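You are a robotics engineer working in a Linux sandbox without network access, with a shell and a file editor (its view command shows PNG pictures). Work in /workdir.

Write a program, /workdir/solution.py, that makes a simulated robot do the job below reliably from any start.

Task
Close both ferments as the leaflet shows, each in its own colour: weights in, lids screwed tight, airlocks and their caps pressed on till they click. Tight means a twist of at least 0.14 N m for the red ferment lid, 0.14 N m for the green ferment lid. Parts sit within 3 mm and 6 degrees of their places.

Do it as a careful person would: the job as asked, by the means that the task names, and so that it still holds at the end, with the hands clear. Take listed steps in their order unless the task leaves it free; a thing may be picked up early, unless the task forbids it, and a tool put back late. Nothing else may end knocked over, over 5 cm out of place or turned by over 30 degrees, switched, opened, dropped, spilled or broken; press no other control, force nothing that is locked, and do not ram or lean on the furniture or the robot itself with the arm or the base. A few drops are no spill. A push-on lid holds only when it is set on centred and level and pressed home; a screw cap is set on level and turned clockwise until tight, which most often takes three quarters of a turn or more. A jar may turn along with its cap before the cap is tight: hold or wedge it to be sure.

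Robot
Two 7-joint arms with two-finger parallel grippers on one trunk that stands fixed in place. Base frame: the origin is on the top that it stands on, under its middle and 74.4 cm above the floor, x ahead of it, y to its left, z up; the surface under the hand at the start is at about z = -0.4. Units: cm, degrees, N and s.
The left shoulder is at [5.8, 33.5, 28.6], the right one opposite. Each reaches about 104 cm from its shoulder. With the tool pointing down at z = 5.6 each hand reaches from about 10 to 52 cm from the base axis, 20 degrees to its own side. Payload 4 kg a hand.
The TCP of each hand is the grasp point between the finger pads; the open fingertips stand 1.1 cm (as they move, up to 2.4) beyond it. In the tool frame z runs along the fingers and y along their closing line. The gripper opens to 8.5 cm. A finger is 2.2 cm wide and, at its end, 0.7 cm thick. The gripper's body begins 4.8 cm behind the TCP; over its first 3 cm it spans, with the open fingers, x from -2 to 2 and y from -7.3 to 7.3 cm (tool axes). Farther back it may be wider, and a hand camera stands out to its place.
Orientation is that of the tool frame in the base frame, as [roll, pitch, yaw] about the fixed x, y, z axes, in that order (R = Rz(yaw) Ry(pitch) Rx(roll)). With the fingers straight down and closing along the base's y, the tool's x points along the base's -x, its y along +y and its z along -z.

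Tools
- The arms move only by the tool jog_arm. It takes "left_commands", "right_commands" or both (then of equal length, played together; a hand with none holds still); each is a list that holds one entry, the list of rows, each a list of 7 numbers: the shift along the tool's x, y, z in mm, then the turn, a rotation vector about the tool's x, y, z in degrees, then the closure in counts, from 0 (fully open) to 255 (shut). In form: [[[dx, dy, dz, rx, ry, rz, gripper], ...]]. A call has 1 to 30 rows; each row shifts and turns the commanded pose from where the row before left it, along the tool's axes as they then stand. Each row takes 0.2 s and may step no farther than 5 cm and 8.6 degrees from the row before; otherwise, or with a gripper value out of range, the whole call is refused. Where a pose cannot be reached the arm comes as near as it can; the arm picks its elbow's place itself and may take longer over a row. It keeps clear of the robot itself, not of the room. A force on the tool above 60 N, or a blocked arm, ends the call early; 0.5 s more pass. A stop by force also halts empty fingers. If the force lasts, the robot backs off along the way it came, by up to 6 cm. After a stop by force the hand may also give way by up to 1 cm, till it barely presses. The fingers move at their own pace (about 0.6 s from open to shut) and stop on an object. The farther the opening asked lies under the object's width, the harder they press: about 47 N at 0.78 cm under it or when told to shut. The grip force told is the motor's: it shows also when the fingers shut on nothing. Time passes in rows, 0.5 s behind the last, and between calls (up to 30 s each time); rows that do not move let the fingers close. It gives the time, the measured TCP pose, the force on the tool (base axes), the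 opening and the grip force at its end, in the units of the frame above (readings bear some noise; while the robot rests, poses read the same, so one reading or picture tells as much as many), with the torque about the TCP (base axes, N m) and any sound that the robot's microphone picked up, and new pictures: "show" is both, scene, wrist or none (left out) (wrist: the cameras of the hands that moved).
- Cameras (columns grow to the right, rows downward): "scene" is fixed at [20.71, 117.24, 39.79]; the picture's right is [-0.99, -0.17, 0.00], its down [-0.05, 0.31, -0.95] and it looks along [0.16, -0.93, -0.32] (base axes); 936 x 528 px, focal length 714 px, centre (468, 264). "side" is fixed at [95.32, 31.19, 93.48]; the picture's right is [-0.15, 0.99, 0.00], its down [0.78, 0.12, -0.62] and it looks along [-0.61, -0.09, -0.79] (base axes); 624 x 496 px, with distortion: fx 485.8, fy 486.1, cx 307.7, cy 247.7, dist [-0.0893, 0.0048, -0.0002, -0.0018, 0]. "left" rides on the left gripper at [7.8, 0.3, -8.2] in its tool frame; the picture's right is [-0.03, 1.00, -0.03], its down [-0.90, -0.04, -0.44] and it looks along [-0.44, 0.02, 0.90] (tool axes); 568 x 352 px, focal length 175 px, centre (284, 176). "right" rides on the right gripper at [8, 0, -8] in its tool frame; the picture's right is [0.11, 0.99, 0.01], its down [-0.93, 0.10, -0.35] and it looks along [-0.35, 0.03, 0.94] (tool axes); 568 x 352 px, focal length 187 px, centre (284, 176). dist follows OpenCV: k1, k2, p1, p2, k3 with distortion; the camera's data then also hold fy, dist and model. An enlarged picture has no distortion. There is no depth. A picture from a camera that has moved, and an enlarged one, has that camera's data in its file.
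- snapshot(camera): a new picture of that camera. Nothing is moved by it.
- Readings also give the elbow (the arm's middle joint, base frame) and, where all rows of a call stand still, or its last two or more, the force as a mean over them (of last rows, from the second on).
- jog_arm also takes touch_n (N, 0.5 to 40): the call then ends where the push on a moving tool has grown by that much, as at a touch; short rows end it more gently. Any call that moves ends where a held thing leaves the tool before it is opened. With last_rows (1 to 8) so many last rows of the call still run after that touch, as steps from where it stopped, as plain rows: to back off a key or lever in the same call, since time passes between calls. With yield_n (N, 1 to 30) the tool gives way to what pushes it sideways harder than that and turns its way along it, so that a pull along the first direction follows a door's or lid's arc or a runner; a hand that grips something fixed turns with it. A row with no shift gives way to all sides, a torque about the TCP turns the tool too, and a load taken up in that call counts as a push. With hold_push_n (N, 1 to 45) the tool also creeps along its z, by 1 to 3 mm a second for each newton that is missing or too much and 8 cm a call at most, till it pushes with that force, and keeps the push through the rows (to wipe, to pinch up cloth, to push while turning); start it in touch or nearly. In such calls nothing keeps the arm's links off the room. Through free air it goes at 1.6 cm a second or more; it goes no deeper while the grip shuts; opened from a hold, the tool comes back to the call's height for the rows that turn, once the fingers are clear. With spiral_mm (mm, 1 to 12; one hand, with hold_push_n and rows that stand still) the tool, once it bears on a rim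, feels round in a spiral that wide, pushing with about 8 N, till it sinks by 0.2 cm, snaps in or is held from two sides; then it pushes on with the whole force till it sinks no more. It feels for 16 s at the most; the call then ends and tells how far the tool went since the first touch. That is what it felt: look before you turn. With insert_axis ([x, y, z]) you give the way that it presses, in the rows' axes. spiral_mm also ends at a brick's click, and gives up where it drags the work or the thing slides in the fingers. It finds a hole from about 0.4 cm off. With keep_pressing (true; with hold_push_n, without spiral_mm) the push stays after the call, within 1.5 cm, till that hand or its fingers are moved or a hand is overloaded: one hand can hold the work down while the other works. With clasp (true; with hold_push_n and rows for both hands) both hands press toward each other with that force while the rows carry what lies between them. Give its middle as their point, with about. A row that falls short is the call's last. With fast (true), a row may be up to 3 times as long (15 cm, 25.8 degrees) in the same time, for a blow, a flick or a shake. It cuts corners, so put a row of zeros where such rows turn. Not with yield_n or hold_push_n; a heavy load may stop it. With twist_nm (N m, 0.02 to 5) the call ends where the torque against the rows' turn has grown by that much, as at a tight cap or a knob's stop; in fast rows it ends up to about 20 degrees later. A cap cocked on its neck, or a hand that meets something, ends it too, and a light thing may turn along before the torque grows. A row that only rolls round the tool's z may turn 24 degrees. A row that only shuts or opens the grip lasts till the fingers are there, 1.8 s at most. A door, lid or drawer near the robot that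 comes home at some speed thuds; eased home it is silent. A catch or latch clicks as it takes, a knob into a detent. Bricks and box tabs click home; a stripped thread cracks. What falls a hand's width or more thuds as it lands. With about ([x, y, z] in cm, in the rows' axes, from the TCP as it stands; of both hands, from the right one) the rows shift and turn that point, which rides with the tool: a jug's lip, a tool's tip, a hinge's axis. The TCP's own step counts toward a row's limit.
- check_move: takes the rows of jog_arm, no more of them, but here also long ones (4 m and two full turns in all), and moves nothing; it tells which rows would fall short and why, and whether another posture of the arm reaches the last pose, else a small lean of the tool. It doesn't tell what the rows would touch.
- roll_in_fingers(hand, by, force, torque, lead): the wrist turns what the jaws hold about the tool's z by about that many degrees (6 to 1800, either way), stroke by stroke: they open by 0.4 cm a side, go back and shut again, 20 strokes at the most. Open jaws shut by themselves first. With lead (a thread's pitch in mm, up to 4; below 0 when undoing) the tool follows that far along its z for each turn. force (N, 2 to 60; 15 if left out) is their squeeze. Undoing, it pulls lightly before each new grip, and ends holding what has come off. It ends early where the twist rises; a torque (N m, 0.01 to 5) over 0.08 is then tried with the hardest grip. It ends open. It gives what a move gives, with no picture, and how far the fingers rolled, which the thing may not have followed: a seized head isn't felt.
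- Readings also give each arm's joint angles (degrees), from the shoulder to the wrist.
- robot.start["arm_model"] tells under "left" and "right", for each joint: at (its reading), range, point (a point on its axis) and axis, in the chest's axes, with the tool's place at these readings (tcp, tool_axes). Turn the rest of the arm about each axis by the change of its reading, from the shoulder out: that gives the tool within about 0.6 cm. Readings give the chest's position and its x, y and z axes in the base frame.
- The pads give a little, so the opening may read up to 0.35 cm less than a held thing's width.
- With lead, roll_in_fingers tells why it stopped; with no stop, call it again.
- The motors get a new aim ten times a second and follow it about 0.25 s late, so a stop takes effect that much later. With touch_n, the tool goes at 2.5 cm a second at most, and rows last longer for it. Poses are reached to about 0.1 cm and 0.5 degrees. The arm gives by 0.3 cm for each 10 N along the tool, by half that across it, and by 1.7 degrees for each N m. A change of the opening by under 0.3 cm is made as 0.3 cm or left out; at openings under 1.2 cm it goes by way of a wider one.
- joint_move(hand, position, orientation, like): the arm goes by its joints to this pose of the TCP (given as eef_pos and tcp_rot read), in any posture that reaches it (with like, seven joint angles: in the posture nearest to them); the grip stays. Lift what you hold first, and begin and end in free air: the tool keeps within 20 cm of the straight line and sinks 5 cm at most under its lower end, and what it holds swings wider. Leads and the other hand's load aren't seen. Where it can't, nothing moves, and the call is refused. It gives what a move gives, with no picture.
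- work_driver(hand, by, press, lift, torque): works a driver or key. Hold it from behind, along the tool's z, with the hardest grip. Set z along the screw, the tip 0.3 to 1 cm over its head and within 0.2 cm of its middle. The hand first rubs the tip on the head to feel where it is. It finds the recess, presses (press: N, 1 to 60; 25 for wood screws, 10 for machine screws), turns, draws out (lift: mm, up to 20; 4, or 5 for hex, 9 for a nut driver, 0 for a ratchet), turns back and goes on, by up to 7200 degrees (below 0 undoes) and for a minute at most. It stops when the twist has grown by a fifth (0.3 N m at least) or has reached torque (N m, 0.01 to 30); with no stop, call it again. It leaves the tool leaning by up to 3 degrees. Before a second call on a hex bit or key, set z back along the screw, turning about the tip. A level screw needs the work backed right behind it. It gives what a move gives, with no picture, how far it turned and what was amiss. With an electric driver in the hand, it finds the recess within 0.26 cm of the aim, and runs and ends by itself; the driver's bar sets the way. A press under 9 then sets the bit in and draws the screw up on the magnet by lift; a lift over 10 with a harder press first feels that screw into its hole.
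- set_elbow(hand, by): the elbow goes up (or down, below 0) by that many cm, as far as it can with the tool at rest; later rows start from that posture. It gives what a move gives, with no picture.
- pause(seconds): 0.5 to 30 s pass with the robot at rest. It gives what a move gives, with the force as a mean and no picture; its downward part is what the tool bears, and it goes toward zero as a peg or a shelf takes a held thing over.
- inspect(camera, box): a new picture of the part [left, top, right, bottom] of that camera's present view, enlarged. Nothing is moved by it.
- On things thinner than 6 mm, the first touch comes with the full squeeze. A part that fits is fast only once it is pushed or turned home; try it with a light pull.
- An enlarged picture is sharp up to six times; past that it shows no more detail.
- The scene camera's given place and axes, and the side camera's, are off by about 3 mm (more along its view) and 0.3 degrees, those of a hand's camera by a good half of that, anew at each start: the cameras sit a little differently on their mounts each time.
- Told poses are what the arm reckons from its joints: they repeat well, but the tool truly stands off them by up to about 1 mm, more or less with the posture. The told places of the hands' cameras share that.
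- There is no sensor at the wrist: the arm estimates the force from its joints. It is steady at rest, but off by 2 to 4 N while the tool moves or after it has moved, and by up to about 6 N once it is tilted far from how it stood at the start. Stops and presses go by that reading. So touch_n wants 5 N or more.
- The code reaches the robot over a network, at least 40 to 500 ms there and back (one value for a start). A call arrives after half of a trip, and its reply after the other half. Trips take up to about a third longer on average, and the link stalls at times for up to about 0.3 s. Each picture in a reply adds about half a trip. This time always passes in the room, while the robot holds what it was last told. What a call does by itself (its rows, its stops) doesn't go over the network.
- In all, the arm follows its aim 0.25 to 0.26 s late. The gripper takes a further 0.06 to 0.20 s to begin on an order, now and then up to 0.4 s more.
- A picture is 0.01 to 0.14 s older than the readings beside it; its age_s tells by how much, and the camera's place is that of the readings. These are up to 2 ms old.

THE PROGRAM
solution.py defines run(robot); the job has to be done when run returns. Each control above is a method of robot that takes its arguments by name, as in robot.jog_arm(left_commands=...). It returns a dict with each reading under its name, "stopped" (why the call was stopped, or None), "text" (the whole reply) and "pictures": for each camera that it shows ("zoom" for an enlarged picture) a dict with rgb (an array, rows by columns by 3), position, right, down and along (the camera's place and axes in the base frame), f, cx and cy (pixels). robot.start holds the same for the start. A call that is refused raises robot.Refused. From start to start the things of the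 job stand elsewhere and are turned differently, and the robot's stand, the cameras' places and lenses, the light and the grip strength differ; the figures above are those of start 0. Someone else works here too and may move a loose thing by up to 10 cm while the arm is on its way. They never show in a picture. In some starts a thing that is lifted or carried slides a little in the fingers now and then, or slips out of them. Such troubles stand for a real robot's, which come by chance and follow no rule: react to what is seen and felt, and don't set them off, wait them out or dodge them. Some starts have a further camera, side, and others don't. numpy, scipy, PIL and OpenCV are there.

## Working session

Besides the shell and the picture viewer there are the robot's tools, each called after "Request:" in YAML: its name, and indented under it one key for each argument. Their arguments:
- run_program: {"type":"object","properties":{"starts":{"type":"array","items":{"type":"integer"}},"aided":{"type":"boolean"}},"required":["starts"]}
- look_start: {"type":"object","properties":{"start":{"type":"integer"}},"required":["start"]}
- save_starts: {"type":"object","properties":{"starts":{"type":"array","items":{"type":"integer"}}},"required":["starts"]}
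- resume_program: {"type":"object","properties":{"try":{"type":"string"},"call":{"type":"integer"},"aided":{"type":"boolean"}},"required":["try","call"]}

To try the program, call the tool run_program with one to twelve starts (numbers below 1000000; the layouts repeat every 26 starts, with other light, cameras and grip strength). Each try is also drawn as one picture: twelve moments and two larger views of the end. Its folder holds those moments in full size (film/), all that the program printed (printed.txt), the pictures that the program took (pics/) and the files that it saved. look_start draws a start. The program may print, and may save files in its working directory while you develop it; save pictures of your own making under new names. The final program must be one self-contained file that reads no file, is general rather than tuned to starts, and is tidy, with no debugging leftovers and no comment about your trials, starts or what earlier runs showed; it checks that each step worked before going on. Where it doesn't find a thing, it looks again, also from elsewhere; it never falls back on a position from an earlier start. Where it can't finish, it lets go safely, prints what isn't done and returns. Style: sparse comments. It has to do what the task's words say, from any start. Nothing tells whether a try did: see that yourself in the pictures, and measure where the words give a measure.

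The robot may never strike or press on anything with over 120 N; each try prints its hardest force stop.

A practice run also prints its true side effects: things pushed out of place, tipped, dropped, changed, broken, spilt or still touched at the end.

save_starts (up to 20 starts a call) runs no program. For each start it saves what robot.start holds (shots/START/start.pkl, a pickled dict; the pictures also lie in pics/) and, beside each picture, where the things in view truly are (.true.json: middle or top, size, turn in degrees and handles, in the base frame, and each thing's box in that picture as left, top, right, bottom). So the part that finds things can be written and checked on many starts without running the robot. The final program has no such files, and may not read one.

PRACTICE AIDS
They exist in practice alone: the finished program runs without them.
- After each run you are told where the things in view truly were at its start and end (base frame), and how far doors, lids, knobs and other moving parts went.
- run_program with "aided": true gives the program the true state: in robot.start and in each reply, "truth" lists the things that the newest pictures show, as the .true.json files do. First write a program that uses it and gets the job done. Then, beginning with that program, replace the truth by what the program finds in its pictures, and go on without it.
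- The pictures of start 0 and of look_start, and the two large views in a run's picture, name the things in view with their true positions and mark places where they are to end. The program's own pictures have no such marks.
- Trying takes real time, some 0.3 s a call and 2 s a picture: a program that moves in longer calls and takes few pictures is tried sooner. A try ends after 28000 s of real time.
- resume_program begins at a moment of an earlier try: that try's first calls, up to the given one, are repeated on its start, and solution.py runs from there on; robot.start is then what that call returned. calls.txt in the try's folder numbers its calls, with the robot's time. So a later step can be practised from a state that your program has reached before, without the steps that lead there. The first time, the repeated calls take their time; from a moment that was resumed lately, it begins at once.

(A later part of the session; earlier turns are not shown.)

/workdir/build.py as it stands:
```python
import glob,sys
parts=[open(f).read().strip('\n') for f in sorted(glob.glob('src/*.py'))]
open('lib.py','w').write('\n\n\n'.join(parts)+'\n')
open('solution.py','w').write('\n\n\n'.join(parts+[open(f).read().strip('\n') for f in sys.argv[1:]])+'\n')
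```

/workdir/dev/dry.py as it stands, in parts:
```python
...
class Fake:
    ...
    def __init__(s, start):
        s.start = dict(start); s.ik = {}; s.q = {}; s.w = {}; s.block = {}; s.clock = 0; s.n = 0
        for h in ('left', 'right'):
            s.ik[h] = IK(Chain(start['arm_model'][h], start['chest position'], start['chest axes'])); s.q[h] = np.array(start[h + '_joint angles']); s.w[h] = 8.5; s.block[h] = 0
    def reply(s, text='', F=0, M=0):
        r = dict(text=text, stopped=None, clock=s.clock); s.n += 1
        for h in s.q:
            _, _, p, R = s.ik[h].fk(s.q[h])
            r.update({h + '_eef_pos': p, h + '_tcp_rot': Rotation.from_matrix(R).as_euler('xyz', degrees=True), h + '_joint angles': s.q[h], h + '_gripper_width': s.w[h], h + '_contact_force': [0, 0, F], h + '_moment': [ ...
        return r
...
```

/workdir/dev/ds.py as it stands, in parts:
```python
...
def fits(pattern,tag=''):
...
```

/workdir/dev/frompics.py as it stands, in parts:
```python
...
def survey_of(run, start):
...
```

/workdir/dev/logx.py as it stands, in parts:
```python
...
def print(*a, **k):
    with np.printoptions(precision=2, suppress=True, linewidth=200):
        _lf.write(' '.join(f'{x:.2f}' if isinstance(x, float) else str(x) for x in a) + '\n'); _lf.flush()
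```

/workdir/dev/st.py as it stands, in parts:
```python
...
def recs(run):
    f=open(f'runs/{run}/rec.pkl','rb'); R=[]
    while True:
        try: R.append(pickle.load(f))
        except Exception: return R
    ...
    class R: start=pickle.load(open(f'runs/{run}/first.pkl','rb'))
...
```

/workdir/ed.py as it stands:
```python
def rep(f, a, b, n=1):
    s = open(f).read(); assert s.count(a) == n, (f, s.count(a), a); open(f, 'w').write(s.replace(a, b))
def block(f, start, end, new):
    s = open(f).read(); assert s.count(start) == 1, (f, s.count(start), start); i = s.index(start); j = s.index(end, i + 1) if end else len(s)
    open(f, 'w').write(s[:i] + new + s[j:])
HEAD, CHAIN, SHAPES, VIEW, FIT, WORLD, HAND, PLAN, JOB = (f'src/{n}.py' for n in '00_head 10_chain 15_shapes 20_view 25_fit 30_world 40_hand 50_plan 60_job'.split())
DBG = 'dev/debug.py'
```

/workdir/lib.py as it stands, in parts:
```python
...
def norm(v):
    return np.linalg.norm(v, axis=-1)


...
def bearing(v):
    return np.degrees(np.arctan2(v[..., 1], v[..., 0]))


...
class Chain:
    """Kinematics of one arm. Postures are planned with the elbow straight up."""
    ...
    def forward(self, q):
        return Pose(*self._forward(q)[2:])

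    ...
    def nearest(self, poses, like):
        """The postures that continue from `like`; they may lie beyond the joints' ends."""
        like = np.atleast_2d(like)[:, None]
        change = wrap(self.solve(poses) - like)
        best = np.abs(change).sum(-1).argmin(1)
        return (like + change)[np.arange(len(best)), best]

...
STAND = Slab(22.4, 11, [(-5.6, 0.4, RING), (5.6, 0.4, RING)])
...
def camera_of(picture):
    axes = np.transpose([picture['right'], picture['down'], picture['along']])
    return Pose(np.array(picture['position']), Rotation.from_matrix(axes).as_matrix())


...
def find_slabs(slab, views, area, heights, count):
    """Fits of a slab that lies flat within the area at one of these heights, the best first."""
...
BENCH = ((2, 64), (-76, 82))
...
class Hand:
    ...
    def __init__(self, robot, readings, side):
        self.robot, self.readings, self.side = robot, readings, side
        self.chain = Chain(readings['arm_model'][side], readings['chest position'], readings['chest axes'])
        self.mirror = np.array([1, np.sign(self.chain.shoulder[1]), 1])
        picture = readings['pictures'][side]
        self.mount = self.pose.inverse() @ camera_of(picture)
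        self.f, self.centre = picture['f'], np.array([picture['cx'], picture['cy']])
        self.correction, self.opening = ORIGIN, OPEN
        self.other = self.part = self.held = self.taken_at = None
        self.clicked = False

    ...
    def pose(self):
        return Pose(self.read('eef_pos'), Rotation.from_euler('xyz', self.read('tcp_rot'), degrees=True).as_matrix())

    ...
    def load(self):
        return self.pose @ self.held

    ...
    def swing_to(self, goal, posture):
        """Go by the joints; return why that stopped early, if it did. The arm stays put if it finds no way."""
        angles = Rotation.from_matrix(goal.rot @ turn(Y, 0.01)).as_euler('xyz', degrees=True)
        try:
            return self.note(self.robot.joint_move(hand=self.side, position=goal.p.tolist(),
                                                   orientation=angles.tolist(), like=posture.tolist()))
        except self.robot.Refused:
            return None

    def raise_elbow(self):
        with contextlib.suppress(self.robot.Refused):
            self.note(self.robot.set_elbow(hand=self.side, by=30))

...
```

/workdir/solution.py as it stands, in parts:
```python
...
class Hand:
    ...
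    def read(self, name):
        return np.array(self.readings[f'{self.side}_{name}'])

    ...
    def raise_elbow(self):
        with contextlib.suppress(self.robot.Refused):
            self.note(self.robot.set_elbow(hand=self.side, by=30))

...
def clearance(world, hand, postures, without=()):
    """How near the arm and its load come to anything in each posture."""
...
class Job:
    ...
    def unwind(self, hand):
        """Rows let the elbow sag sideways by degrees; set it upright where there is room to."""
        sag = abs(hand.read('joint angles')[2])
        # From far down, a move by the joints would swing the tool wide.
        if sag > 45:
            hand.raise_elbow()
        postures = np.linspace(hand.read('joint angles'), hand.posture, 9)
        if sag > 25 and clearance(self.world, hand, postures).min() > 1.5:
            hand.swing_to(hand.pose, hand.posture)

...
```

```bash
cd /workdir && cat > tmp/t.py <<'EOF'
import pickle, glob, collections
from dev.st import *
for run in sorted(glob.glob('runs/058*/rec.pkl')):
    run = run.split('/')[1]; R = recs(run); last = {}; out = []
    f = R[0][2]
    C = {h: Chain(f['arm_model'][h], f['chest position'], f['chest axes']) for h in ('left', 'right')}
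    def sway(h, q):
        q = np.array(q); c = C[h]; p = c.forward(q[None]); b = c.nearest(p, q)[0]
        return round(float(norm(c.forward(np.linspace(q, b, 9)).p - p.p).max()), 1)
    for name, kw, r in R:
        if name == 'joint_move' and last and 'refused' not in r:
            h = kw['hand']
            if norm(np.subtract(last[h + '_eef_pos'], kw['position'])) < .2: out.append(str(sway(h, last[h + '_joint angles'])))
        if name == 'set_elbow': h = kw['hand']; q = last[h + '_joint angles']; out.append(f"E({int(q[1])},{int(q[2])}:{sway(h, q)})>")
        last.update(r)
    print(run, ' '.join(out))
EOF
./py tmp/t.py
```

```text
058_start205 0.4 0.3 0.1 E(15,64:1.3)> 0.8 0.0 E(16,64:1.3)> 0.8 0.5 E(13,62:1.1)> 0.4 0.3 0.4 0.3 0.2 0.3 0.2 0.4 0.9 E(16,45:0.7)> 0.1 0.3 0.4 0.1 E(11,51:0.6)> 0.6 0.9 E(16,53:0.9)> 0.4 0.5 E(50,-51:2.7)> E(64,-79:6.8)> E(61,-73:5.8)> E(60,-72:5.8)> E(58,-84:7.8)> 0.2 E(65,-90:9.3)> 0.0 E(39,-46:2.0)> 0.5 E(19,49:1.0)> 0.4 0.2 0.5 0.1 0.9 0.6 2.2 0.4 0.2 0.3 0.1 0.9 2.4 E(14,64:1.1)> 0.6
058_start303 0.2 E(-26,64:3.9)> 0.8 0.1 E(13,53:0.8)> 0.1 0.0 1.4 0.3 0.3 1.3 E(13,64:1.1)> 0.6 0.9 E(15,49:0.7)> 0.1 0.4 0.1 0.2 E(11,53:0.7)> 0.7 1.1 0.4 0.2 E(8,46:0.4)> 0.4 E(31,92:4.8)> 0.6 0.3 E(15,49:0.7)> 0.2 0.2 E(49,-91:7.7)> 0.2 E(57,-97:9.6)> 0.0 E(26,-58:2.1)> 0.1 E(15,51:0.8)> 0.2 0.2 1.1 0.4 0.1 0.3 E(47,-48:1.7)> 0.0 0.4 0.3 0.3 E(-7,-47:0.3)> 0.3 E(11,52:0.6)> 0.6 1.3 0.4 0.3 0.8 0.4 E(11,46:0.5)> 0.5 0.2 0.3
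058_start308 E(21,-50:1.0)> 0.6 0.2 0.0 E(14,57:0.9)> 0.3 0.0 0.9 0.1 1.0 E(15,46:0.4)> 0.1 0.5 0.3 1.0 E(42,80:5.6)> 0.7 E(38,72:4.5)> 0.8 E(30,51:1.9)> 0.7 0.4 0.3 0.6 E(44,60:3.6)> 0.6 E(22,48:1.3)> 0.8 0.4 0.3 0.2 0.2 E(10,52:0.6)> 0.6 E(19,-53:1.2)> 0.7 0.5 0.2 0.2 0.6 0.5 0.5 0.5 E(12,61:1.0)> 0.3 0.1 0.5 0.5 0.2 0.5 0.3 E(-27,88:9.8)> 5.7
058_start60 0.2 E(-6,111:2.1)> 2.2 0.0 E(13,49:0.6)> 0.6 0.1 E(14,56:0.9)> 0.2 0.7 0.1 E(12,-49:0.7)> 0.1 0.1 0.5 E(63,-97:10.2)> 0.6 E(54,-86:8.1)> 0.2 E(31,-47:1.7)> 0.0 0.8 0.8 E(36,69:3.9)> 0.8 E(46,81:6.4)> 0.2 0.5 0.2 0.5 0.5 0.1 E(31,50:1.1)> 0.1 1.2 0.9 E(15,48:0.7)> 0.1 0.6 E(12,48:0.6)> 0.6 0.8 0.3 E(13,46:0.6)> 0.6
```

```bash
cd /workdir && cat > tmp/e.py <<'EOF'
from ed import *
rep(JOB, '''        sag = abs(hand.read('joint angles')[2])
        # From far down, a move by the joints would swing the tool wide.
        if sag > 45:
            hand.raise_elbow()
        postures = np.linspace(hand.read('joint angles'), hand.posture, 9)
        if sag > 25 and clearance(self.world, hand, postures).min() > 1.5:
''', '''        def way_up():
            return np.linspace(hand.read('joint angles'), hand.posture, 9)

        if abs(hand.read('joint angles')[2]) < 25:
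            return
        # From far down, a move by the joints would swing the tool wide.
        if norm(np.ptp(hand.chain.forward(way_up()).p, axis=0)) > 1.5:
            hand.raise_elbow()
        if clearance(self.world, hand, way_up()).min() > 1.5:
''')
EOF
./e; python3 build.py; md5sum solution.py; rm -rf src_v8; cp -r src src_v8; cp solution.py tmp/solution_v8.py; grep -n "open(\|pickle\|truth" solution.py
```

```text
unused: [] long: [] lines 2001
f18db13a94854342835bdf8c89cbbac7  solution.py
```

Request:
run_program:
  starts: [309,310,311,312,313,314,315,316,329]

```text
start 309: the program ran to its end; ended at 1013 s after 674 calls; force stops 0; side effects: none; picture: runs/059_start309/film.png
truly, at the start (base frame, cm): ferment stand middle [18.6, 17.7, 0.8], turned -71.0 degrees; chilli jar middle [19.8, 52.1, 6.1], turned 6.0 degrees; pickle weight middle [8.4, 52.6, 1.8], turned -167.0 degrees; airlock bell middle [12.5, 58.6, 2.3], turned 33.0 degrees; gherkin jar middle [37.4, -14.5, 6.1], turned -83.0 degrees; pickle weight middle [28.5, -16.9, 1.8], turned -77.0 degrees; airlock bell middle [40.8, -4.6, 1.1], turned 128.0 degrees; red ferment lid middle [10.4, 65.9, 1.4], turned 170.0 degrees; red airlock middle [20.1, 65.9, 2.0], turned -17.0 degrees; red airlock cap middle [15.9, 74.7, 1.0], turned -21.0 degrees; green ferment lid middle [26.4, -8.2, 1.4], turned -77.0 degrees; green airlock middle [35.4, -6.1, 4.6], turned -77.0 degrees; green airlock cap middle [23.3, 0.3, 1.0], turned 62.0 degrees; gherkin board middle [30.9, -7.6, 0.4], turned -77.0 degrees; blue t-shirt middle [60.2, 3.4, 2.5], its own corners (two of the hem, then the upper outer ends) [[54.9, -1.8, -0.7], [57.1, 5.6, 0.6], [67.8, 5.4, -0.7], [52.0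, 4.5, -0.7]], the middle of its top edge [64.2, 12.4, -0.6], 20% lying open; chilli board middle [13.2, 62.0, 0.4], turned -74.0 degrees
truly, at the end (base frame, cm): ferment stand middle [18.6, 17.7, 0.8], turned -71.0 degrees; chilli jar middle [17.0, 23.2, 6.4], turned -109.0 degrees; pickle weight middle [16.8, 23.2, 9.9], turned 93.0 degrees; airlock bell middle [16.9, 23.2, 16.8], turned -23.0 degrees; gherkin jar middle [20.6, 12.6, 6.4], turned -90.0 degrees; pickle weight middle [20.6, 12.7, 9.9], turned -99.0 degrees; airlock bell middle [20.7, 12.7, 16.8], turned 112.0 degrees; red ferment lid middle [17.0, 23.2, 11.9], turned -64.0 degrees; red airlock middle [17.0, 23.2, 15.9], turned 77.0 degrees; red airlock cap middle [17.0, 23.2, 20.0], turned -123.0 degrees; green ferment lid middle [20.6, 12.6, 11.9], turned 161.0 degrees; green airlock middle [20.6, 12.6, 15.9], turned -89.0 degrees; green airlock cap middle [20.6, 12.6, 20.0], turned 50.0 degrees; little honey jar middle [18.0, -70.3, 2.6], turned -69.0 degrees; mint tea caddy middle [28.1, -67.4, 2.7], turned -87.0 degrees; ferment leaflet middle [39.6, 70.5, 12.4], turned -77.0 degrees
Both ferments are closed.

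start 310: the program ran to its end; ended at 1379 s after 721 calls; force stops 0; side effects: none; picture: runs/059_start310/film.png
truly, at the start (base frame, cm): ferment stand middle [22.3, -6.8, 1.2], turned -88.0 degrees; chilli jar middle [33.2, 13.8, 2.5], turned -171.0 degrees; pickle weight middle [20.8, 23.2, 2.2], turned 55.0 degrees; airlock bell middle [33.0, 34.9, 0.6], turned -76.0 degrees; gherkin jar middle [37.5, -43.5, 6.5], turned -89.0 degrees; pickle weight middle [28.4, -44.9, 2.2], turned -83.0 degrees; airlock bell middle [42.6, -27.9, 0.6], turned -86.0 degrees; red ferment lid middle [27.2, 43.6, 1.8], turned -147.0 degrees; red airlock middle [12.8, 21.9, 1.3], turned 118.0 degrees; red airlock cap middle [16.4, 44.3, 1.4], turned 53.0 degrees; green ferment lid middle [27.2, -36.0, 1.8], turned -83.0 degrees; green airlock middle [36.3, -34.8, 5.0], turned -83.0 degrees; green airlock cap middle [27.0, -26.7, 1.4], turned -20.0 degrees; butter muslin middle [55.5, 4.3, 2.8], its own corners [[42.2, 2.9, 3.5], [53.6, -4.2, 0.0], [59.5, -6.4, 1.7], [55.1, 4.9, 6.1]], 28% lying open; enamel tray middle [54.5, 0.6, 0.8], turned -73.0 degrees; ferment leaflet middle [54.3, 41.0, 12.8], turned -81.0 degrees
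truly, at the end (base frame, cm): ferment stand middle [22.3, -6.8, 1.2], turned -88.0 degrees; chilli jar middle [22.5, -1.2, 6.8], turned 43.0 degrees; pickle weight middle [22.5, -1.2, 10.3], turned 51.0 degrees; airlock bell middle [22.5, -1.1, 17.2], turned 55.0 degrees; gherkin jar middle [22.8, -12.5, 6.8], turned -39.0 degrees; pickle weight middle [23.0, -12.4, 10.3], turned -62.0 degrees; airlock bell middle [22.9, -12.4, 17.2], turned -1.0 degrees; red ferment lid middle [22.5, -1.2, 12.3], turned -1.0 degrees; red airlock middle [22.5, -1.2, 16.4], turned 78.0 degrees; red airlock cap middle [22.5, -1.2, 20.4], turned -20.0 degrees; green ferment lid middle [22.8, -12.5, 12.3], turned 151.0 degrees; green airlock middle [22.8, -12.5, 16.4], turned -35.0 degrees; green airlock cap middle [22.8, -12.5, 20.4], turned -33.0 degrees; little jam jar middle [11.5, -85.9, 3.0], turned -75.0 degrees; address label middle [34.9, -87.9, 7.1], turned -83.0 degrees; fruit leather box middle [20.9, -87.5, 1.8], turned -35.0 degrees
Setback: the red ferment's weight has moved.
Both ferments are closed.

start 311: the program ran to its end; ended at 982 s after 675 calls; force stops 0; side effects: none; picture: runs/059_start311/film.png
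truly, at the start (base frame, cm): ferment stand middle [22.1, -4.3, 1.2], turned -71.0 degrees; chilli jar middle [29.5, 17.8, 6.5], turned 34.0 degrees; pickle weight middle [19.5, 19.8, 2.1], turned 93.0 degrees; airlock bell middle [26.6, 41.2, 2.6], turned 142.0 degrees; gherkin jar middle [29.0, -49.5, 6.5], turned -94.0 degrees; pickle weight middle [19.8, -50.2, 2.1], turned -88.0 degrees; airlock bell middle [28.9, -31.8, 2.6], turned -124.0 degrees; red ferment lid middle [32.2, 27.0, 1.7], turned -88.0 degrees; red airlock middle [31.1, 35.9, 2.3], turned -58.0 degrees; red airlock cap middle [24.7, 38.3, 1.4], turned 33.0 degrees; green ferment lid middle [19.5, -41.2, 1.7], turned -88.0 degrees; green airlock middle [28.7, -40.9, 5.0], turned -88.0 degrees; green airlock cap middle [21.4, -29.7, 1.4], turned 129.0 degrees; ferment leaflet middle [51.9, 34.1, 12.8], turned -91.0 degrees; butter muslin middle [53.6, -5.7, 2.7], its own corners [[42.8, 2.0, 3.4], [46.6, -10.8, -0.1], [49.5, -16.5, 1.5], [53.7, -5.1, 6.1]], 28% lying open; enamel tray middle [50.4, -7.9, 0.8], turned -115.0 degrees
truly, at the end (base frame, cm): ferment stand middle [22.1, -4.3, 1.2], turned -71.0 degrees; chilli jar middle [20.4, 1.2, 6.8], turned 36.0 degrees; pickle weight middle [20.3, 1.1, 10.2], turned 82.0 degrees; airlock bell middle [20.4, 1.2, 17.1], turned 86.0 degrees; gherkin jar middle [24.3, -9.5, 6.8], turned -49.0 degrees; pickle weight middle [24.4, -9.4, 10.2], turned -45.0 degrees; airlock bell middle [24.3, -9.4, 17.1], turned -102.0 degrees; red ferment lid middle [20.4, 1.2, 12.2], turned 108.0 degrees; red airlock middle [20.4, 1.2, 16.3], turned 55.0 degrees; red airlock cap middle [20.4, 1.2, 20.3], turned -83.0 degrees; green ferment lid middle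 [24.3, -9.5, 12.2], turned -175.0 degrees; green airlock middle [24.3, -9.5, 16.3], turned -53.0 degrees; green airlock cap middle [24.3, -9.5, 20.3], turned 104.0 degrees; address label middle [20.0, -91.7, 7.0], turned -90.0 degrees; label feeder middle [22.6, -91.7, 3.3], turned -90.0 degrees; fruit leather box middle [7.5, -85.7, 1.3], turned -86.0 degrees
Setback: the green ferment's weight slipped out.
Both ferments are closed.

start 312: the program ran to its end; ended at 1257 s after 682 calls; force stops 0; side effects: none; picture: runs/059_start312/film.png
truly, at the start (base frame, cm): ferment stand middle [23.6, 6.3, 1.3], turned -124.0 degrees; chilli jar middle [38.1, 38.5, 6.6], turned -90.0 degrees; pickle weight middle [24.2, 36.6, 2.2], turned 21.0 degrees; airlock bell middle [38.5, 56.6, 2.7], turned 11.0 degrees; gherkin jar middle [27.5, -31.2, 6.6], turned -105.0 degrees; pickle weight middle [18.3, -30.1, 2.2], turned -99.0 degrees; airlock bell middle [31.2, -11.5, 2.7], turned 69.0 degrees; red ferment lid middle [24.5, 46.0, 1.6], turned -45.0 degrees; red airlock middle [39.4, 47.1, 5.1], turned -99.0 degrees; red airlock cap middle [30.6, 61.4, 1.1], turned 35.0 degrees; green ferment lid middle [19.7, -21.2, 1.8], turned -99.0 degrees; green airlock middle [44.6, -19.3, 1.2], turned -6.0 degrees; green airlock cap middle [16.4, -9.7, 1.1], turned -6.0 degrees; chilli board middle [34.7, 47.3, 0.8], turned -99.0 degrees; ferment leaflet middle [65.9, 44.7, 12.9], turned -104.0 degrees; butter muslin middle [59.4, 12.0, 2.8], its own corners [[46.6, 15.9, 3.5], [54.4, 4.8, 0.1], [59.1, 0.4, 1.7], [59.3, 12.6, 6.2]], 28% lying open
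truly, at the end (base frame, cm): ferment stand middle [23.7, 6.3, 1.3], turned -124.0 degrees; chilli jar middle [27.1, 10.9, 6.9], turned -173.0 degrees; pickle weight middle [27.2, 11.0, 10.3], turned -38.0 degrees; airlock bell middle [27.1, 10.8, 17.3], turned -77.0 degrees; gherkin jar middle [20.9, 1.5, 6.9], turned -112.0 degrees; pickle weight middle [21.0, 1.5, 10.3], turned -117.0 degrees; airlock bell middle [21.0, 1.4, 17.3], turned 59.0 degrees; red ferment lid middle [27.1, 10.9, 12.4], turned -175.0 degrees; red airlock middle [27.1, 10.9, 16.4], turned -141.0 degrees; red airlock cap middle [27.1, 10.9, 20.4], turned -70.0 degrees; green ferment lid middle [20.9, 1.5, 12.4], turned 121.0 degrees; green airlock middle [20.9, 1.5, 16.4], turned 17.0 degrees; green airlock cap middle [20.9, 1.5, 20.4], turned -1.0 degrees; address label middle [12.8, -73.2, 7.1], turned -99.0 degrees; label feeder middle [15.3, -73.6, 3.4], turned -99.0 degrees; mint tea caddy middle [-0.9, -76.7, 3.1], turned -109.0 degrees
Setback: the red ferment's airlock slipped out.
Both ferments are closed.

start 313: the program ran to its end; ended at 1348 s after 743 calls; force stops 0; side effects: none; picture: runs/059_start313/film.png
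truly, at the start (base frame, cm): ferment stand middle [23.5, -12.5, 0.9], turned -52.0 degrees; chilli jar middle [22.1, 26.4, 6.2], turned -110.0 degrees; pickle weight middle [18.3, 15.3, 1.5], turned -21.0 degrees; airlock bell middle [21.1, 41.5, 2.4], turned 153.0 degrees; gherkin jar middle [38.2, -52.2, 6.2], turned -91.0 degrees; pickle weight middle [29.1, -53.3, 1.9], turned -85.0 degrees; airlock bell middle [38.3, -33.2, 2.4], turned 21.0 degrees; red ferment lid middle [12.8, 24.1, 1.2], turned -98.0 degrees; red airlock middle [33.2, 31.5, 0.9], turned -2.0 degrees; red airlock cap middle [17.4, 42.0, 0.9], turned 32.0 degrees; green ferment lid middle [28.3, -44.3, 1.5], turned -85.0 degrees; green airlock middle [41.1, -42.0, 2.1], turned -32.0 degrees; green airlock cap middle [31.5, -33.7, 1.1], turned -122.0 degrees; ferment leaflet middle [47.4, 37.1, 12.5], turned -83.0 degrees; blue t-shirt middle [61.2, -41.2, 2.0], its own corners (two of the hem, then the upper outer ends) [[67.6, -35.3, -0.6], [63.0, -40.9, 1.4], [54.1, -31.1, -0.6], [65.8, -45.1, -0.6]], the middle of its top edge [51.0, -38.5, -0.4], 20% lying open; butter muslin middle [57.3, 1.3, 2.5], its own corners [[44.8, 5.8, 3.2], [52.0, -5.5, -0.3], [56.4, -10.2, 1.3], [57.4, 1.9, 6.0]], 28% lying open
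truly, at the end (base frame, cm): ferment stand middle [23.7, -12.5, 0.9], turned -53.0 degrees; chilli jar middle [20.7, -7.8, 6.5], turned -103.0 degrees; pickle weight middle [20.8, -7.8, 10.0], turned -35.0 degrees; airlock bell middle [20.6, -7.9, 16.9], turned 144.0 degrees; gherkin jar middle [27.1, -16.8, 6.5], turned -13.0 degrees; pickle weight middle [27.0, -16.7, 10.0], turned -45.0 degrees; airlock bell middle [27.1, -16.7, 16.9], turned 65.0 degrees; red ferment lid middle [20.7, -7.8, 12.0], turned 99.0 degrees; red airlock middle [20.7, -7.8, 16.0], turned 3.0 degrees; red airlock cap middle [20.7, -7.8, 20.1], turned -123.0 degrees; green ferment lid middle [27.1, -16.8, 12.0], turned -156.0 degrees; green airlock middle [27.1, -16.8, 16.0], turned -122.0 degrees; green airlock cap middle [27.1, -16.8, 20.1], turned -114.0 degrees; little jam jar middle [12.7, -90.7, 2.7], turned -74.0 degrees; address label middle [36.2, -92.3, 6.8], turned -82.0 degrees; fruit leather box middle [25.2, -90.9, 1.0], turned -61.0 degrees
Setback: the green ferment's airlock is not where it was.
Setback: the red ferment's bell slipped out.
Setback: the red ferment's cap slipped out.
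Both ferments are closed.

start 314: the program ran to its end; ended at 1237 s after 798 calls; force stops 0; side effects: none; picture: runs/059_start314/film.png
truly, at the start (base frame, cm): ferment stand middle [25.5, -14.4, 1.6], turned -66.0 degrees; chilli jar middle [37.8, 20.2, 6.9], turned 7.0 degrees; pickle weight middle [22.1, 18.3, 2.6], turned -180.0 degrees; airlock bell middle [39.4, 33.5, 3.1], turned -89.0 degrees; gherkin jar middle [30.4, -53.2, 6.9], turned -100.0 degrees; pickle weight middle [21.2, -52.9, 2.6], turned -94.0 degrees; airlock bell middle [29.8, -35.0, 3.1], turned 131.0 degrees; red ferment lid middle [26.5, 28.2, 2.2], turned 0.0 degrees; red airlock middle [37.4, 28.5, 2.8], turned -50.0 degrees; red airlock cap middle [28.1, 38.1, 1.8], turned -37.0 degrees; green ferment lid middle [21.8, -43.9, 2.2], turned -94.0 degrees; green airlock middle [37.5, -45.7, 1.7], turned -82.0 degrees; green airlock cap middle [24.1, -36.3, 1.8], turned 42.0 degrees; blue t-shirt middle [57.9, -47.8, 2.7], its own corners (two of the hem, then the upper outer ends) [[66.4, -48.9, 0.1], [63.6, -43.5, 0.1], [53.4, -37.0, 0.1], [63.3, -55.4, 0.1]], the middle of its top edge [48.7, -45.4, 0.1], 22% lying open; enamel tray middle [57.8, -12.3, 1.2], turned -91.0 degrees; butter muslin middle [59.8, -9.1, 3.2], its own corners [[46.8, -6.5, 3.9], [55.5, -16.6, 0.4], [60.5, -20.5, 2.0], [59.6, -8.4, 6.5]], 28% lying open
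truly, at the end (base frame, cm): ferment stand middle [25.5, -14.4, 1.6], turned -66.0 degrees; chilli jar middle [23.4, -9.1, 7.2], turned -53.0 degrees; pickle weight middle [23.4, -9.2, 10.7], turned -180.0 degrees; airlock bell middle [23.4, -9.1, 17.6], turned -140.0 degrees; gherkin jar middle [28.0, -19.3, 7.2], turned -27.0 degrees; pickle weight middle [28.0, -19.4, 10.7], turned -52.0 degrees; airlock bell middle [28.0, -19.4, 17.6], turned 167.0 degrees; red ferment lid middle [23.4, -9.1, 12.7], turned -94.0 degrees; red airlock middle [23.4, -9.1, 16.7], turned 38.0 degrees; red airlock cap middle [23.4, -9.1, 20.8], turned -104.0 degrees; green ferment lid middle [28.0, -19.3, 12.7], turned -141.0 degrees; green airlock middle [28.0, -19.3, 16.7], turned 97.0 degrees; green airlock cap middle [28.0, -19.3, 20.8], turned 97.0 degrees; address label middle [19.5, -96.4, 7.5], turned -94.0 degrees; label feeder middle [22.1, -96.5, 3.7], turned -94.0 degrees
Setback: the stand is not in sight.
Setback: the green ferment's bell slipped out.
Both ferments are closed.

start 315: the program ran to its end; ended at 1181 s after 702 calls; force stops 0; side effects: none; picture: runs/059_start315/film.png
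truly, at the start (base frame, cm): ferment stand middle [21.4, -13.2, 0.9], turned -130.0 degrees; chilli jar middle [46.2, 16.7, 4.8], turned -104.0 degrees; pickle weight middle [21.2, 20.7, 1.5], turned 63.0 degrees; airlock bell middle [29.1, 20.0, 2.4], turned -171.0 degrees; gherkin jar middle [26.2, -51.0, 6.2], turned -104.0 degrees; pickle weight middle [17.1, -50.0, 1.9], turned -98.0 degrees; airlock bell middle [31.1, -43.5, 2.4], turned 105.0 degrees; red ferment lid middle [41.9, 35.3, 1.5], turned 6.0 degrees; red airlock middle [33.9, 34.9, 2.1], turned -26.0 degrees; red airlock cap middle [24.3, 29.2, 1.1], turned 45.0 degrees; green ferment lid middle [18.3, -41.1, 1.5], turned -98.0 degrees; green airlock middle [37.1, -32.5, 0.9], turned -133.0 degrees; green airlock cap middle [18.2, -33.2, 1.1], turned -144.0 degrees; blue t-shirt middle [48.8, -42.6, 1.7], its own corners (two of the hem, then the upper outer ends) [[54.3, -33.8, -0.6], [50.8, -37.6, 1.0], [46.2, -30.1, 1.0], [56.3, -51.2, -0.6]], the middle of its top edge [43.9, -35.0, -0.6], 23% lying open; butter muslin middle [52.8, -15.0, 2.4], its own corners [[40.2, -10.8, 3.2], [47.7, -22.0, -0.3], [52.2, -26.5, 1.2], [52.7, -14.4, 5.8]], 28% lying open; enamel tray middle [50.4, -18.0, 0.5], turned -98.0 degrees
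truly, at the end (base frame, cm): ferment stand middle [21.5, -13.1, 0.9], turned -130.0 degrees; chilli jar middle [25.5, -9.0, 6.5], turned 103.0 degrees; pickle weight middle [25.5, -8.9, 10.0], turned 100.0 degrees; airlock bell middle [25.3, -9.0, 16.9], turned 168.0 degrees; gherkin jar middle [18.2, -17.7, 6.5], turned -91.0 degrees; pickle weight middle [18.3, -17.6, 10.0], turned -23.0 degrees; airlock bell middle [18.2, -17.7, 16.9], turned 131.0 degrees; red ferment lid middle [25.5, -9.0, 12.0], turned 154.0 degrees; red airlock middle [25.5, -9.0, 16.0], turned 29.0 degrees; red airlock cap middle [25.5, -9.0, 20.1], turned 81.0 degrees; green ferment lid middle [18.2, -17.7, 12.0], turned -173.0 degrees; green airlock middle [18.2, -17.7, 16.0], turned 164.0 degrees; green airlock cap middle [18.2, -17.7, 20.1], turned -50.0 degrees; address label middle [12.0, -93.1, 6.8], turned -98.0 degrees; label feeder middle [14.6, -93.4, 3.0], turned -98.0 degrees; fruit leather box middle [2.4, -87.2, 1.0], turned -110.0 degrees
Setback: the fingers met something beside the green ferment's airlock.
Both ferments are closed.

start 316: the program ran to its end; ended at 1130 s after 671 calls; force stops 0; side effects: none; picture: runs/059_start316/film.png
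truly, at the start (base frame, cm): ferment stand middle [23.1, -17.5, 0.8], turned -128.0 degrees; chilli jar middle [39.5, 12.6, 6.1], turned 118.0 degrees; pickle weight middle [25.1, 10.6, 1.8], turned 147.0 degrees; airlock bell middle [36.9, 26.7, 2.3], turned -82.0 degrees; gherkin jar middle [21.5, -61.8, 6.1], turned -112.0 degrees; pickle weight middle [12.6, -59.5, 1.8], turned -106.0 degrees; airlock bell middle [29.9, -47.4, 2.3], turned 45.0 degrees; red ferment lid middle [30.5, 22.5, 1.4], turned -102.0 degrees; red airlock middle [43.5, 31.1, 2.0], turned 68.0 degrees; red airlock cap middle [33.7, 34.8, 0.7], turned 129.0 degrees; green ferment lid middle [15.1, -50.8, 1.4], turned -106.0 degrees; green airlock middle [24.0, -53.4, 4.6], turned -106.0 degrees; green airlock cap middle [16.2, -39.2, 1.0], turned 112.0 degrees; ferment leaflet middle [61.6, 15.2, 12.4], turned -100.0 degrees; butter muslin middle [57.2, -19.9, 2.4], its own corners [[44.1, -17.7, 3.4], [53.1, -27.5, -0.4], [58.2, -31.3, 1.2], [57.0, -19.2, 5.7]], 28% lying open; gherkin board middle [19.3, -52.6, 0.4], turned -106.0 degrees
truly, at the end (base frame, cm): ferment stand middle [23.2, -17.5, 0.8], turned -128.0 degrees; chilli jar middle [26.7, -13.4, 6.4], turned 132.0 degrees; pickle weight middle [26.8, -13.2, 9.9], turned -178.0 degrees; airlock bell middle [26.7, -13.4, 16.8], turned -131.0 degrees; gherkin jar middle [20.1, -22.1, 6.4], turned -160.0 degrees; pickle weight middle [20.0, -22.1, 9.9], turned 11.0 degrees; airlock bell middle [20.1, -22.2, 16.8], turned 64.0 degrees; red ferment lid middle [26.7, -13.4, 11.9], turned 148.0 degrees; red airlock middle [26.7, -13.4, 16.0], turned 43.0 degrees; red airlock cap middle [26.7, -13.4, 20.0], turned -21.0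 degrees; green ferment lid middle [20.1, -22.1, 11.9], turned -80.0 degrees; green airlock middle [20.1, -22.1, 16.0], turned -71.0 degrees; green airlock cap middle [20.1, -22.1, 20.0], turned 179.0 degrees; address label middle [5.9, -98.0, 6.7], turned -102.0 degrees; gherkin board middle [19.3, -52.3, 0.4], turned -107.0 degrees
Setback: the red ferment's weight slipped out.
Both ferments are closed.

start 329: the program ran to its end; ended at 1089 s after 715 calls; force stops 0; side effects: none; picture: runs/059_start329/film.png
truly, at the start (base frame, cm): ferment stand middle [21.6, 1.8, 1.5], turned -63.0 degrees; chilli jar middle [43.1, 20.7, 2.8], turned 83.0 degrees; pickle weight middle [25.7, 23.9, 2.5], turned -115.0 degrees; airlock bell middle [27.4, 41.7, 3.0], turned 63.0 degrees; gherkin jar middle [24.6, -46.0, 6.8], turned -104.0 degrees; pickle weight middle [15.4, -45.1, 2.5], turned -98.0 degrees; airlock bell middle [29.1, -22.5, 0.9], turned 174.0 degrees; red ferment lid middle [27.3, 47.1, 1.8], turned -154.0 degrees; red airlock middle [20.9, 32.1, 2.7], turned -97.0 degrees; red airlock cap middle [39.9, 40.3, 1.4], turned 70.0 degrees; green ferment lid middle [16.6, -36.2, 2.1], turned -98.0 degrees; green airlock middle [24.2, -27.4, 2.7], turned -111.0 degrees; green airlock cap middle [16.6, -26.3, 1.7], turned -126.0 degrees; butter muslin middle [55.3, -1.4, 3.0], its own corners [[42.6, 2.4, 3.7], [50.3, -8.6, 0.3], [55.1, -13.0, 1.8], [55.2, -0.8, 6.4]], 28% lying open; ferment leaflet middle [59.4, 32.2, 13.1], turned -88.0 degrees; enamel tray middle [53.0, -4.5, 1.1], turned -96.0 degrees
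truly, at the end (base frame, cm): ferment stand middle [21.7, 1.8, 1.5], turned -63.0 degrees; chilli jar middle [19.5, 7.0, 7.1], turned -119.0 degrees; pickle weight middle [19.7, 6.9, 10.6], turned -110.0 degrees; airlock bell middle [19.6, 6.9, 17.5], turned 17.0 degrees; gherkin jar middle [24.4, -3.1, 7.1], turned -26.0 degrees; pickle weight middle [24.4, -3.1, 10.6], turned -34.0 degrees; airlock bell middle [24.3, -3.0, 17.5], turned 18.0 degrees; red ferment lid middle [19.5, 7.0, 12.6], turned -58.0 degrees; red airlock middle [19.5, 7.0, 16.6], turned 22.0 degrees; red airlock cap middle [19.5, 7.0, 20.6], turned -85.0 degrees; green ferment lid middle [24.4, -3.1, 12.6], turned 146.0 degrees; green airlock middle [24.4, -3.1, 16.6], turned -23.0 degrees; green airlock cap middle [24.4, -3.1, 20.6], turned -172.0 degrees; address label middle [10.1, -86.3, 7.4], turned -98.0 degrees; label feeder middle [12.7, -86.6, 3.6], turned -98.0 degrees; fruit leather box middle [-1.4, -78.6, 2.1], turned -94.0 degrees
Both ferments are closed.
```

```bash
cd /workdir && md5sum solution.py tmp/solution_v8.py && cat dev/frompics.py && ls runs/059_start314/pics | grep zoom.png | head -32 | tr '\n' ' '
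```

```text
f18db13a94854342835bdf8c89cbbac7  solution.py
f18db13a94854342835bdf8c89cbbac7  tmp/solution_v8.py
import sys,json,glob,pickle
from lib import *
from PIL import Image
np.set_printoptions(precision=2,suppress=True,linewidth=200)
def pic(f):
    d=json.load(open(f[:-4]+'.json')); d['rgb']=np.array(Image.open(f).convert('RGB')); return d
def survey_of(run, start):
    fs=sorted(glob.glob(f'runs/{run}/pics/*.png')); fs=[f for f in fs if '/000_' not in f]
    class R: pass
    r=R(); r.start=start; j=Job(r); it=iter(fs); pans=[]; triples=[]
    def at(h,p):
        t=camera_of(p)@h.mount.inverse(); j.readings[h.side+'_eef_pos']=t.p; j.readings[h.side+'_tcp_rot']=Rotation.from_matrix(t.rot).as_euler('xyz',degrees=True); return p
    for h in j.hands:
        pads=[at(h,pic(next(it))) for _ in range(2)]
        c,m=camera_correction(h.pose,[View(p) for p in pads]); h.correction=c
        for _ in range(3):
            pans.append(h.view(stitch([at(h,pic(next(it))) for _ in range(4)])))
            triples.append([h.view(at(h,pic(next(it)))) for _ in range(3)])
    return j,pans,triples
def draw(w,pts,out):
    tops=(w.clutter<=0).sum(2)*w.CELL-3
    a=cv2.resize(cv2.applyColorMap(np.uint8(np.clip(tops/30*255,0,255)),cv2.COLORMAP_JET),None,fx=4,fy=4,interpolation=cv2.INTER_NEAREST)
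    b=np.zeros_like(a); P=np.vstack(pts); P=P[P[:,2]>w.table+1]; P=P[P[:,2].argsort()]
    c=np.rint((P-w.CORNER)/w.CELL*4).astype(int); ok=(c[:,0]>=0)&(c[:,0]<a.shape[0])&(c[:,1]>=0)&(c[:,1]<a.shape[1])
    b[c[ok,0],c[ok,1]]=cv2.applyColorMap(np.uint8(np.clip(P[ok,2]/30*255,0,255)),cv2.COLORMAP_JET)[:,0]
    cv2.imwrite(out,np.vstack([a[::-1,::-1],b[::-1,::-1]]))
016_zoom.png 017_zoom.png 018_zoom.png 019_zoom.png 020_zoom.png 021_zoom.png 030_zoom.png 031_zoom.png 033_zoom.png 034_zoom.png 045_zoom.png 046_zoom.png 047_zoom.png 048_zoom.png 063_zoom.png 064_zoom.png 065_zoom.png 066_zoom.png 067_zoom.png 068_zoom.png 077_zoom.png 078_zoom.png 080_zoom.png 081_zoom.png 092_zoom.png 093_zoom.png 094_zoom.png 095_zoom.png 109_zoom.png 110_zoom.png 111_zoom.png 112_zoom.png 
```

View /workdir/runs/059_start314/film.png

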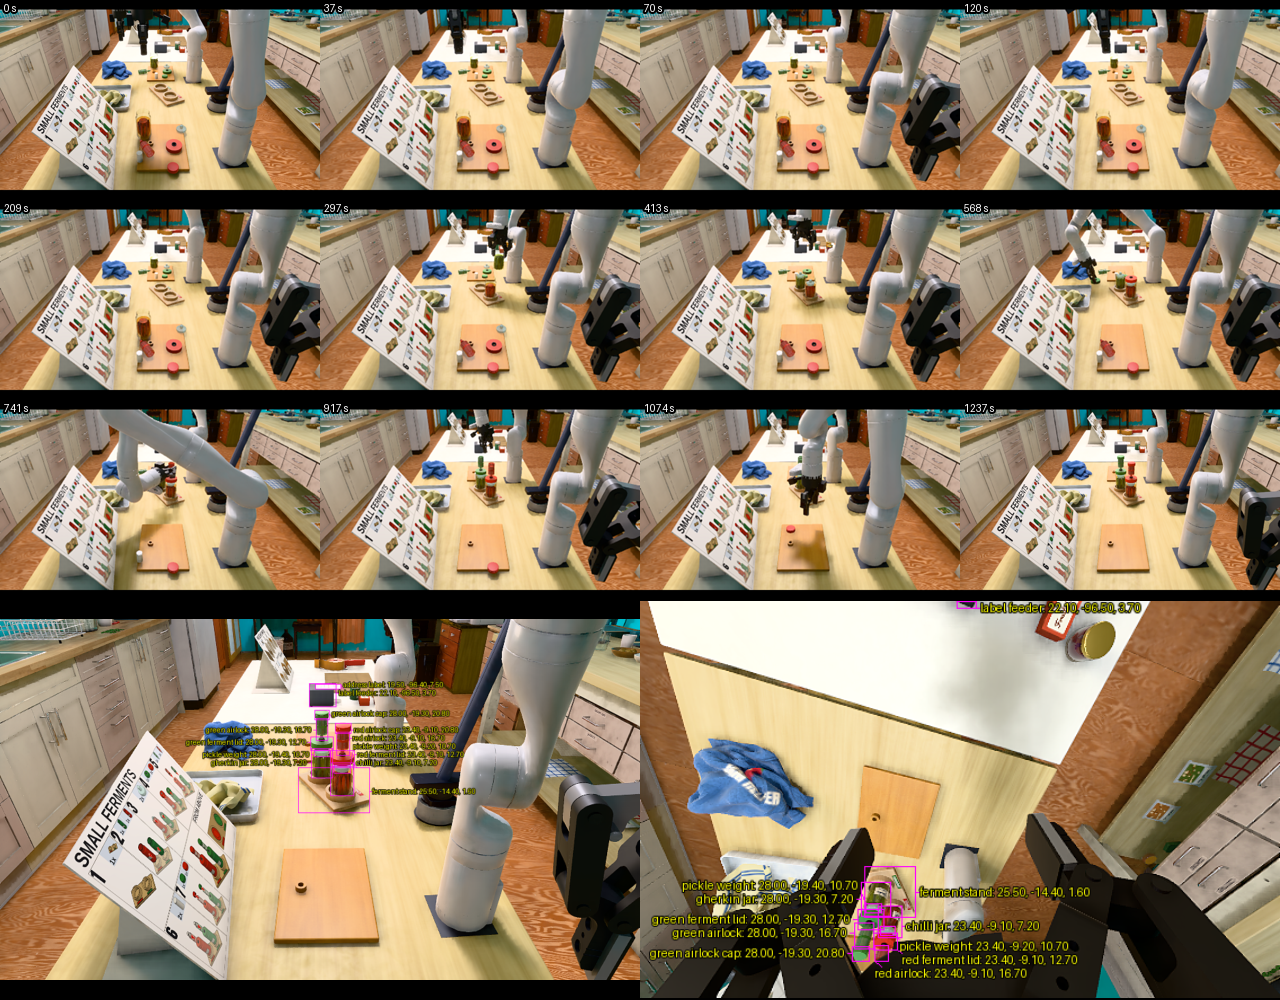

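Request:
save_starts:
  starts: [309,310,311,312,313,314,315,316,329]

```text
shots/309: start.pkl, pics/000_scene.true.json, pics/000_right.true.json, pics/000_left.true.json, pics/000_side.true.json
shots/310: start.pkl, pics/000_scene.true.json, pics/000_right.true.json, pics/000_left.true.json, pics/000_side.true.json
shots/311: start.pkl, pics/000_scene.true.json, pics/000_right.true.json, pics/000_left.true.json, pics/000_side.true.json
shots/312: start.pkl, pics/000_scene.true.json, pics/000_right.true.json, pics/000_left.true.json, pics/000_side.true.json
shots/313: start.pkl, pics/000_scene.true.json, pics/000_right.true.json, pics/000_left.true.json, pics/000_side.true.json
shots/314: start.pkl, pics/000_scene.true.json, pics/000_right.true.json, pics/000_left.true.json, pics/000_side.true.json
shots/315: start.pkl, pics/000_scene.true.json, pics/000_right.true.json, pics/000_left.true.json, pics/000_side.true.json
shots/316: start.pkl, pics/000_scene.true.json, pics/000_right.true.json, pics/000_left.true.json, pics/000_side.true.json
shots/329: start.pkl, pics/000_scene.true.json, pics/000_right.true.json, pics/000_left.true.json, pics/000_side.true.json
```

```bash
cd /workdir && cat > tmp/t.py <<'EOF'
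from dev.frompics import *
import time
for n in (314, 309, 310, 311, 312, 313, 315, 316, 329):
    j, pans, tr = survey_of(f'059_start{n}', pickle.load(open(f'shots/{n}/start.pkl', 'rb')))
    for hs, c in (((-0.9, 0.1), 3), ((-0.9, 0.1), 6)):
        t = time.time(); fits = find_slabs(STAND, pans, BENCH, hs, c)
        print(n, c, [(f.pose.p.round(1).tolist(), round(float(bearing(f.pose.rot[:, 0]))), round(float(f.match), 2)) for f in fits[:3]], round(time.time() - t, 1), flush=True)
    if n == 314: print([h.correction.p for h in j.hands])
EOF
./py tmp/t.py
```

```text
314 3 [([25.6, -14.5, -1.0], -67, 0.38), ([18.4, -11.5, -0.8], 24, 0.24), ([30.8, -23.8, -0.0], 120, 0.22)] 3.5
314 6 [([25.6, -14.5, -1.0], -67, 0.38), ([28.6, -6.7, -0.0], -157, 0.27), ([23.0, -22.1, -0.2], 23, 0.27)] 3.9
[array([ 0.04,  0.03, -0.2 ]), array([ 0.19, -0.14, -0.15])]
309 3 [([19.2, 17.9, -0.9], 109, 0.55), ([22.2, 7.1, -1.0], -70, 0.35), ([17.3, 28.7, -0.9], 91, 0.32)] 3.5
309 6 [([19.2, 17.9, -0.9], 109, 0.55), ([22.2, 7.1, -1.0], -70, 0.35), ([17.3, 28.7, -0.9], 91, 0.32)] 3.9
310 3 [([22.2, -6.8, -0.2], -88, 0.61), ([21.8, 4.4, -0.2], -88, 0.32), ([16.8, -0.4, -0.2], 177, 0.31)] 3.6
310 6 [([22.2, -6.8, -0.2], -88, 0.61), ([21.8, 4.4, -0.2], -88, 0.32), ([16.8, -0.4, -0.2], 177, 0.31)] 3.8
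311 3 [([22.0, -4.3, -0.5], -71, 0.69), ([19.0, -11.6, -0.6], 19, 0.31), ([20.7, 6.5, -1.2], 92, 0.28)] 3.6
311 6 [([22.0, -4.3, -0.5], -71, 0.69), ([15.2, -0.5, -0.6], -160, 0.34), ([29.4, -7.4, -0.4], 25, 0.31)] 3.8
312 3 [([23.8, 6.5, -0.5], -124, 0.55), ([25.3, -1.6, -0.5], 141, 0.25), ([17.6, -3.1, -1.2], -121, 0.25)] 3.4
312 6 [([23.8, 6.5, -0.5], -124, 0.55), ([16.4, 5.1, -0.5], 145, 0.27), ([32.0, 8.1, -0.5], 146, 0.27)] 4.0
313 3 [([24.2, -12.1, -0.8], 128, 0.55), ([30.1, -21.6, -0.7], 116, 0.39), ([23.1, -20.5, -0.9], 38, 0.31)] 3.6
313 6 [([24.2, -12.1, -0.8], 128, 0.55), ([30.1, -21.6, -0.7], 116, 0.39), ([19.2, -2.4, -0.8], 107, 0.33)] 3.7
315 3 [([21.4, -13.1, -0.7], -130, 0.66), ([29.8, -12.2, -0.7], 140, 0.34), ([21.8, -21.3, -0.8], 132, 0.28)] 3.4
315 6 [([21.4, -13.1, -0.7], -130, 0.66), ([29.8, -12.2, -0.7], 140, 0.34), ([14.2, -21.6, -0.7], -131, 0.32)] 3.8
316 3 [([23.2, -17.5, -0.7], -128, 0.65), ([22.6, -9.4, -1.1], 142, 0.26), ([18.7, -27.5, -0.9], 72, 0.26)] 3.5
316 6 [([23.2, -17.5, -0.7], -128, 0.65), ([31.5, -16.3, -0.9], 142, 0.31), ([15.4, -19.0, -0.7], 149, 0.27)] 3.7
329 3 [([21.5, 1.9, -0.0], -63, 0.7), ([29.8, -0.9, -0.1], 25, 0.32), ([19.7, -5.7, -0.2], 27, 0.32)] 3.4
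329 6 [([21.5, 1.9, -0.0], -63, 0.7), ([23.4, 11.0, -0.0], 48, 0.35), ([29.8, -0.9, -0.1], 25, 0.32)] 3.9
```

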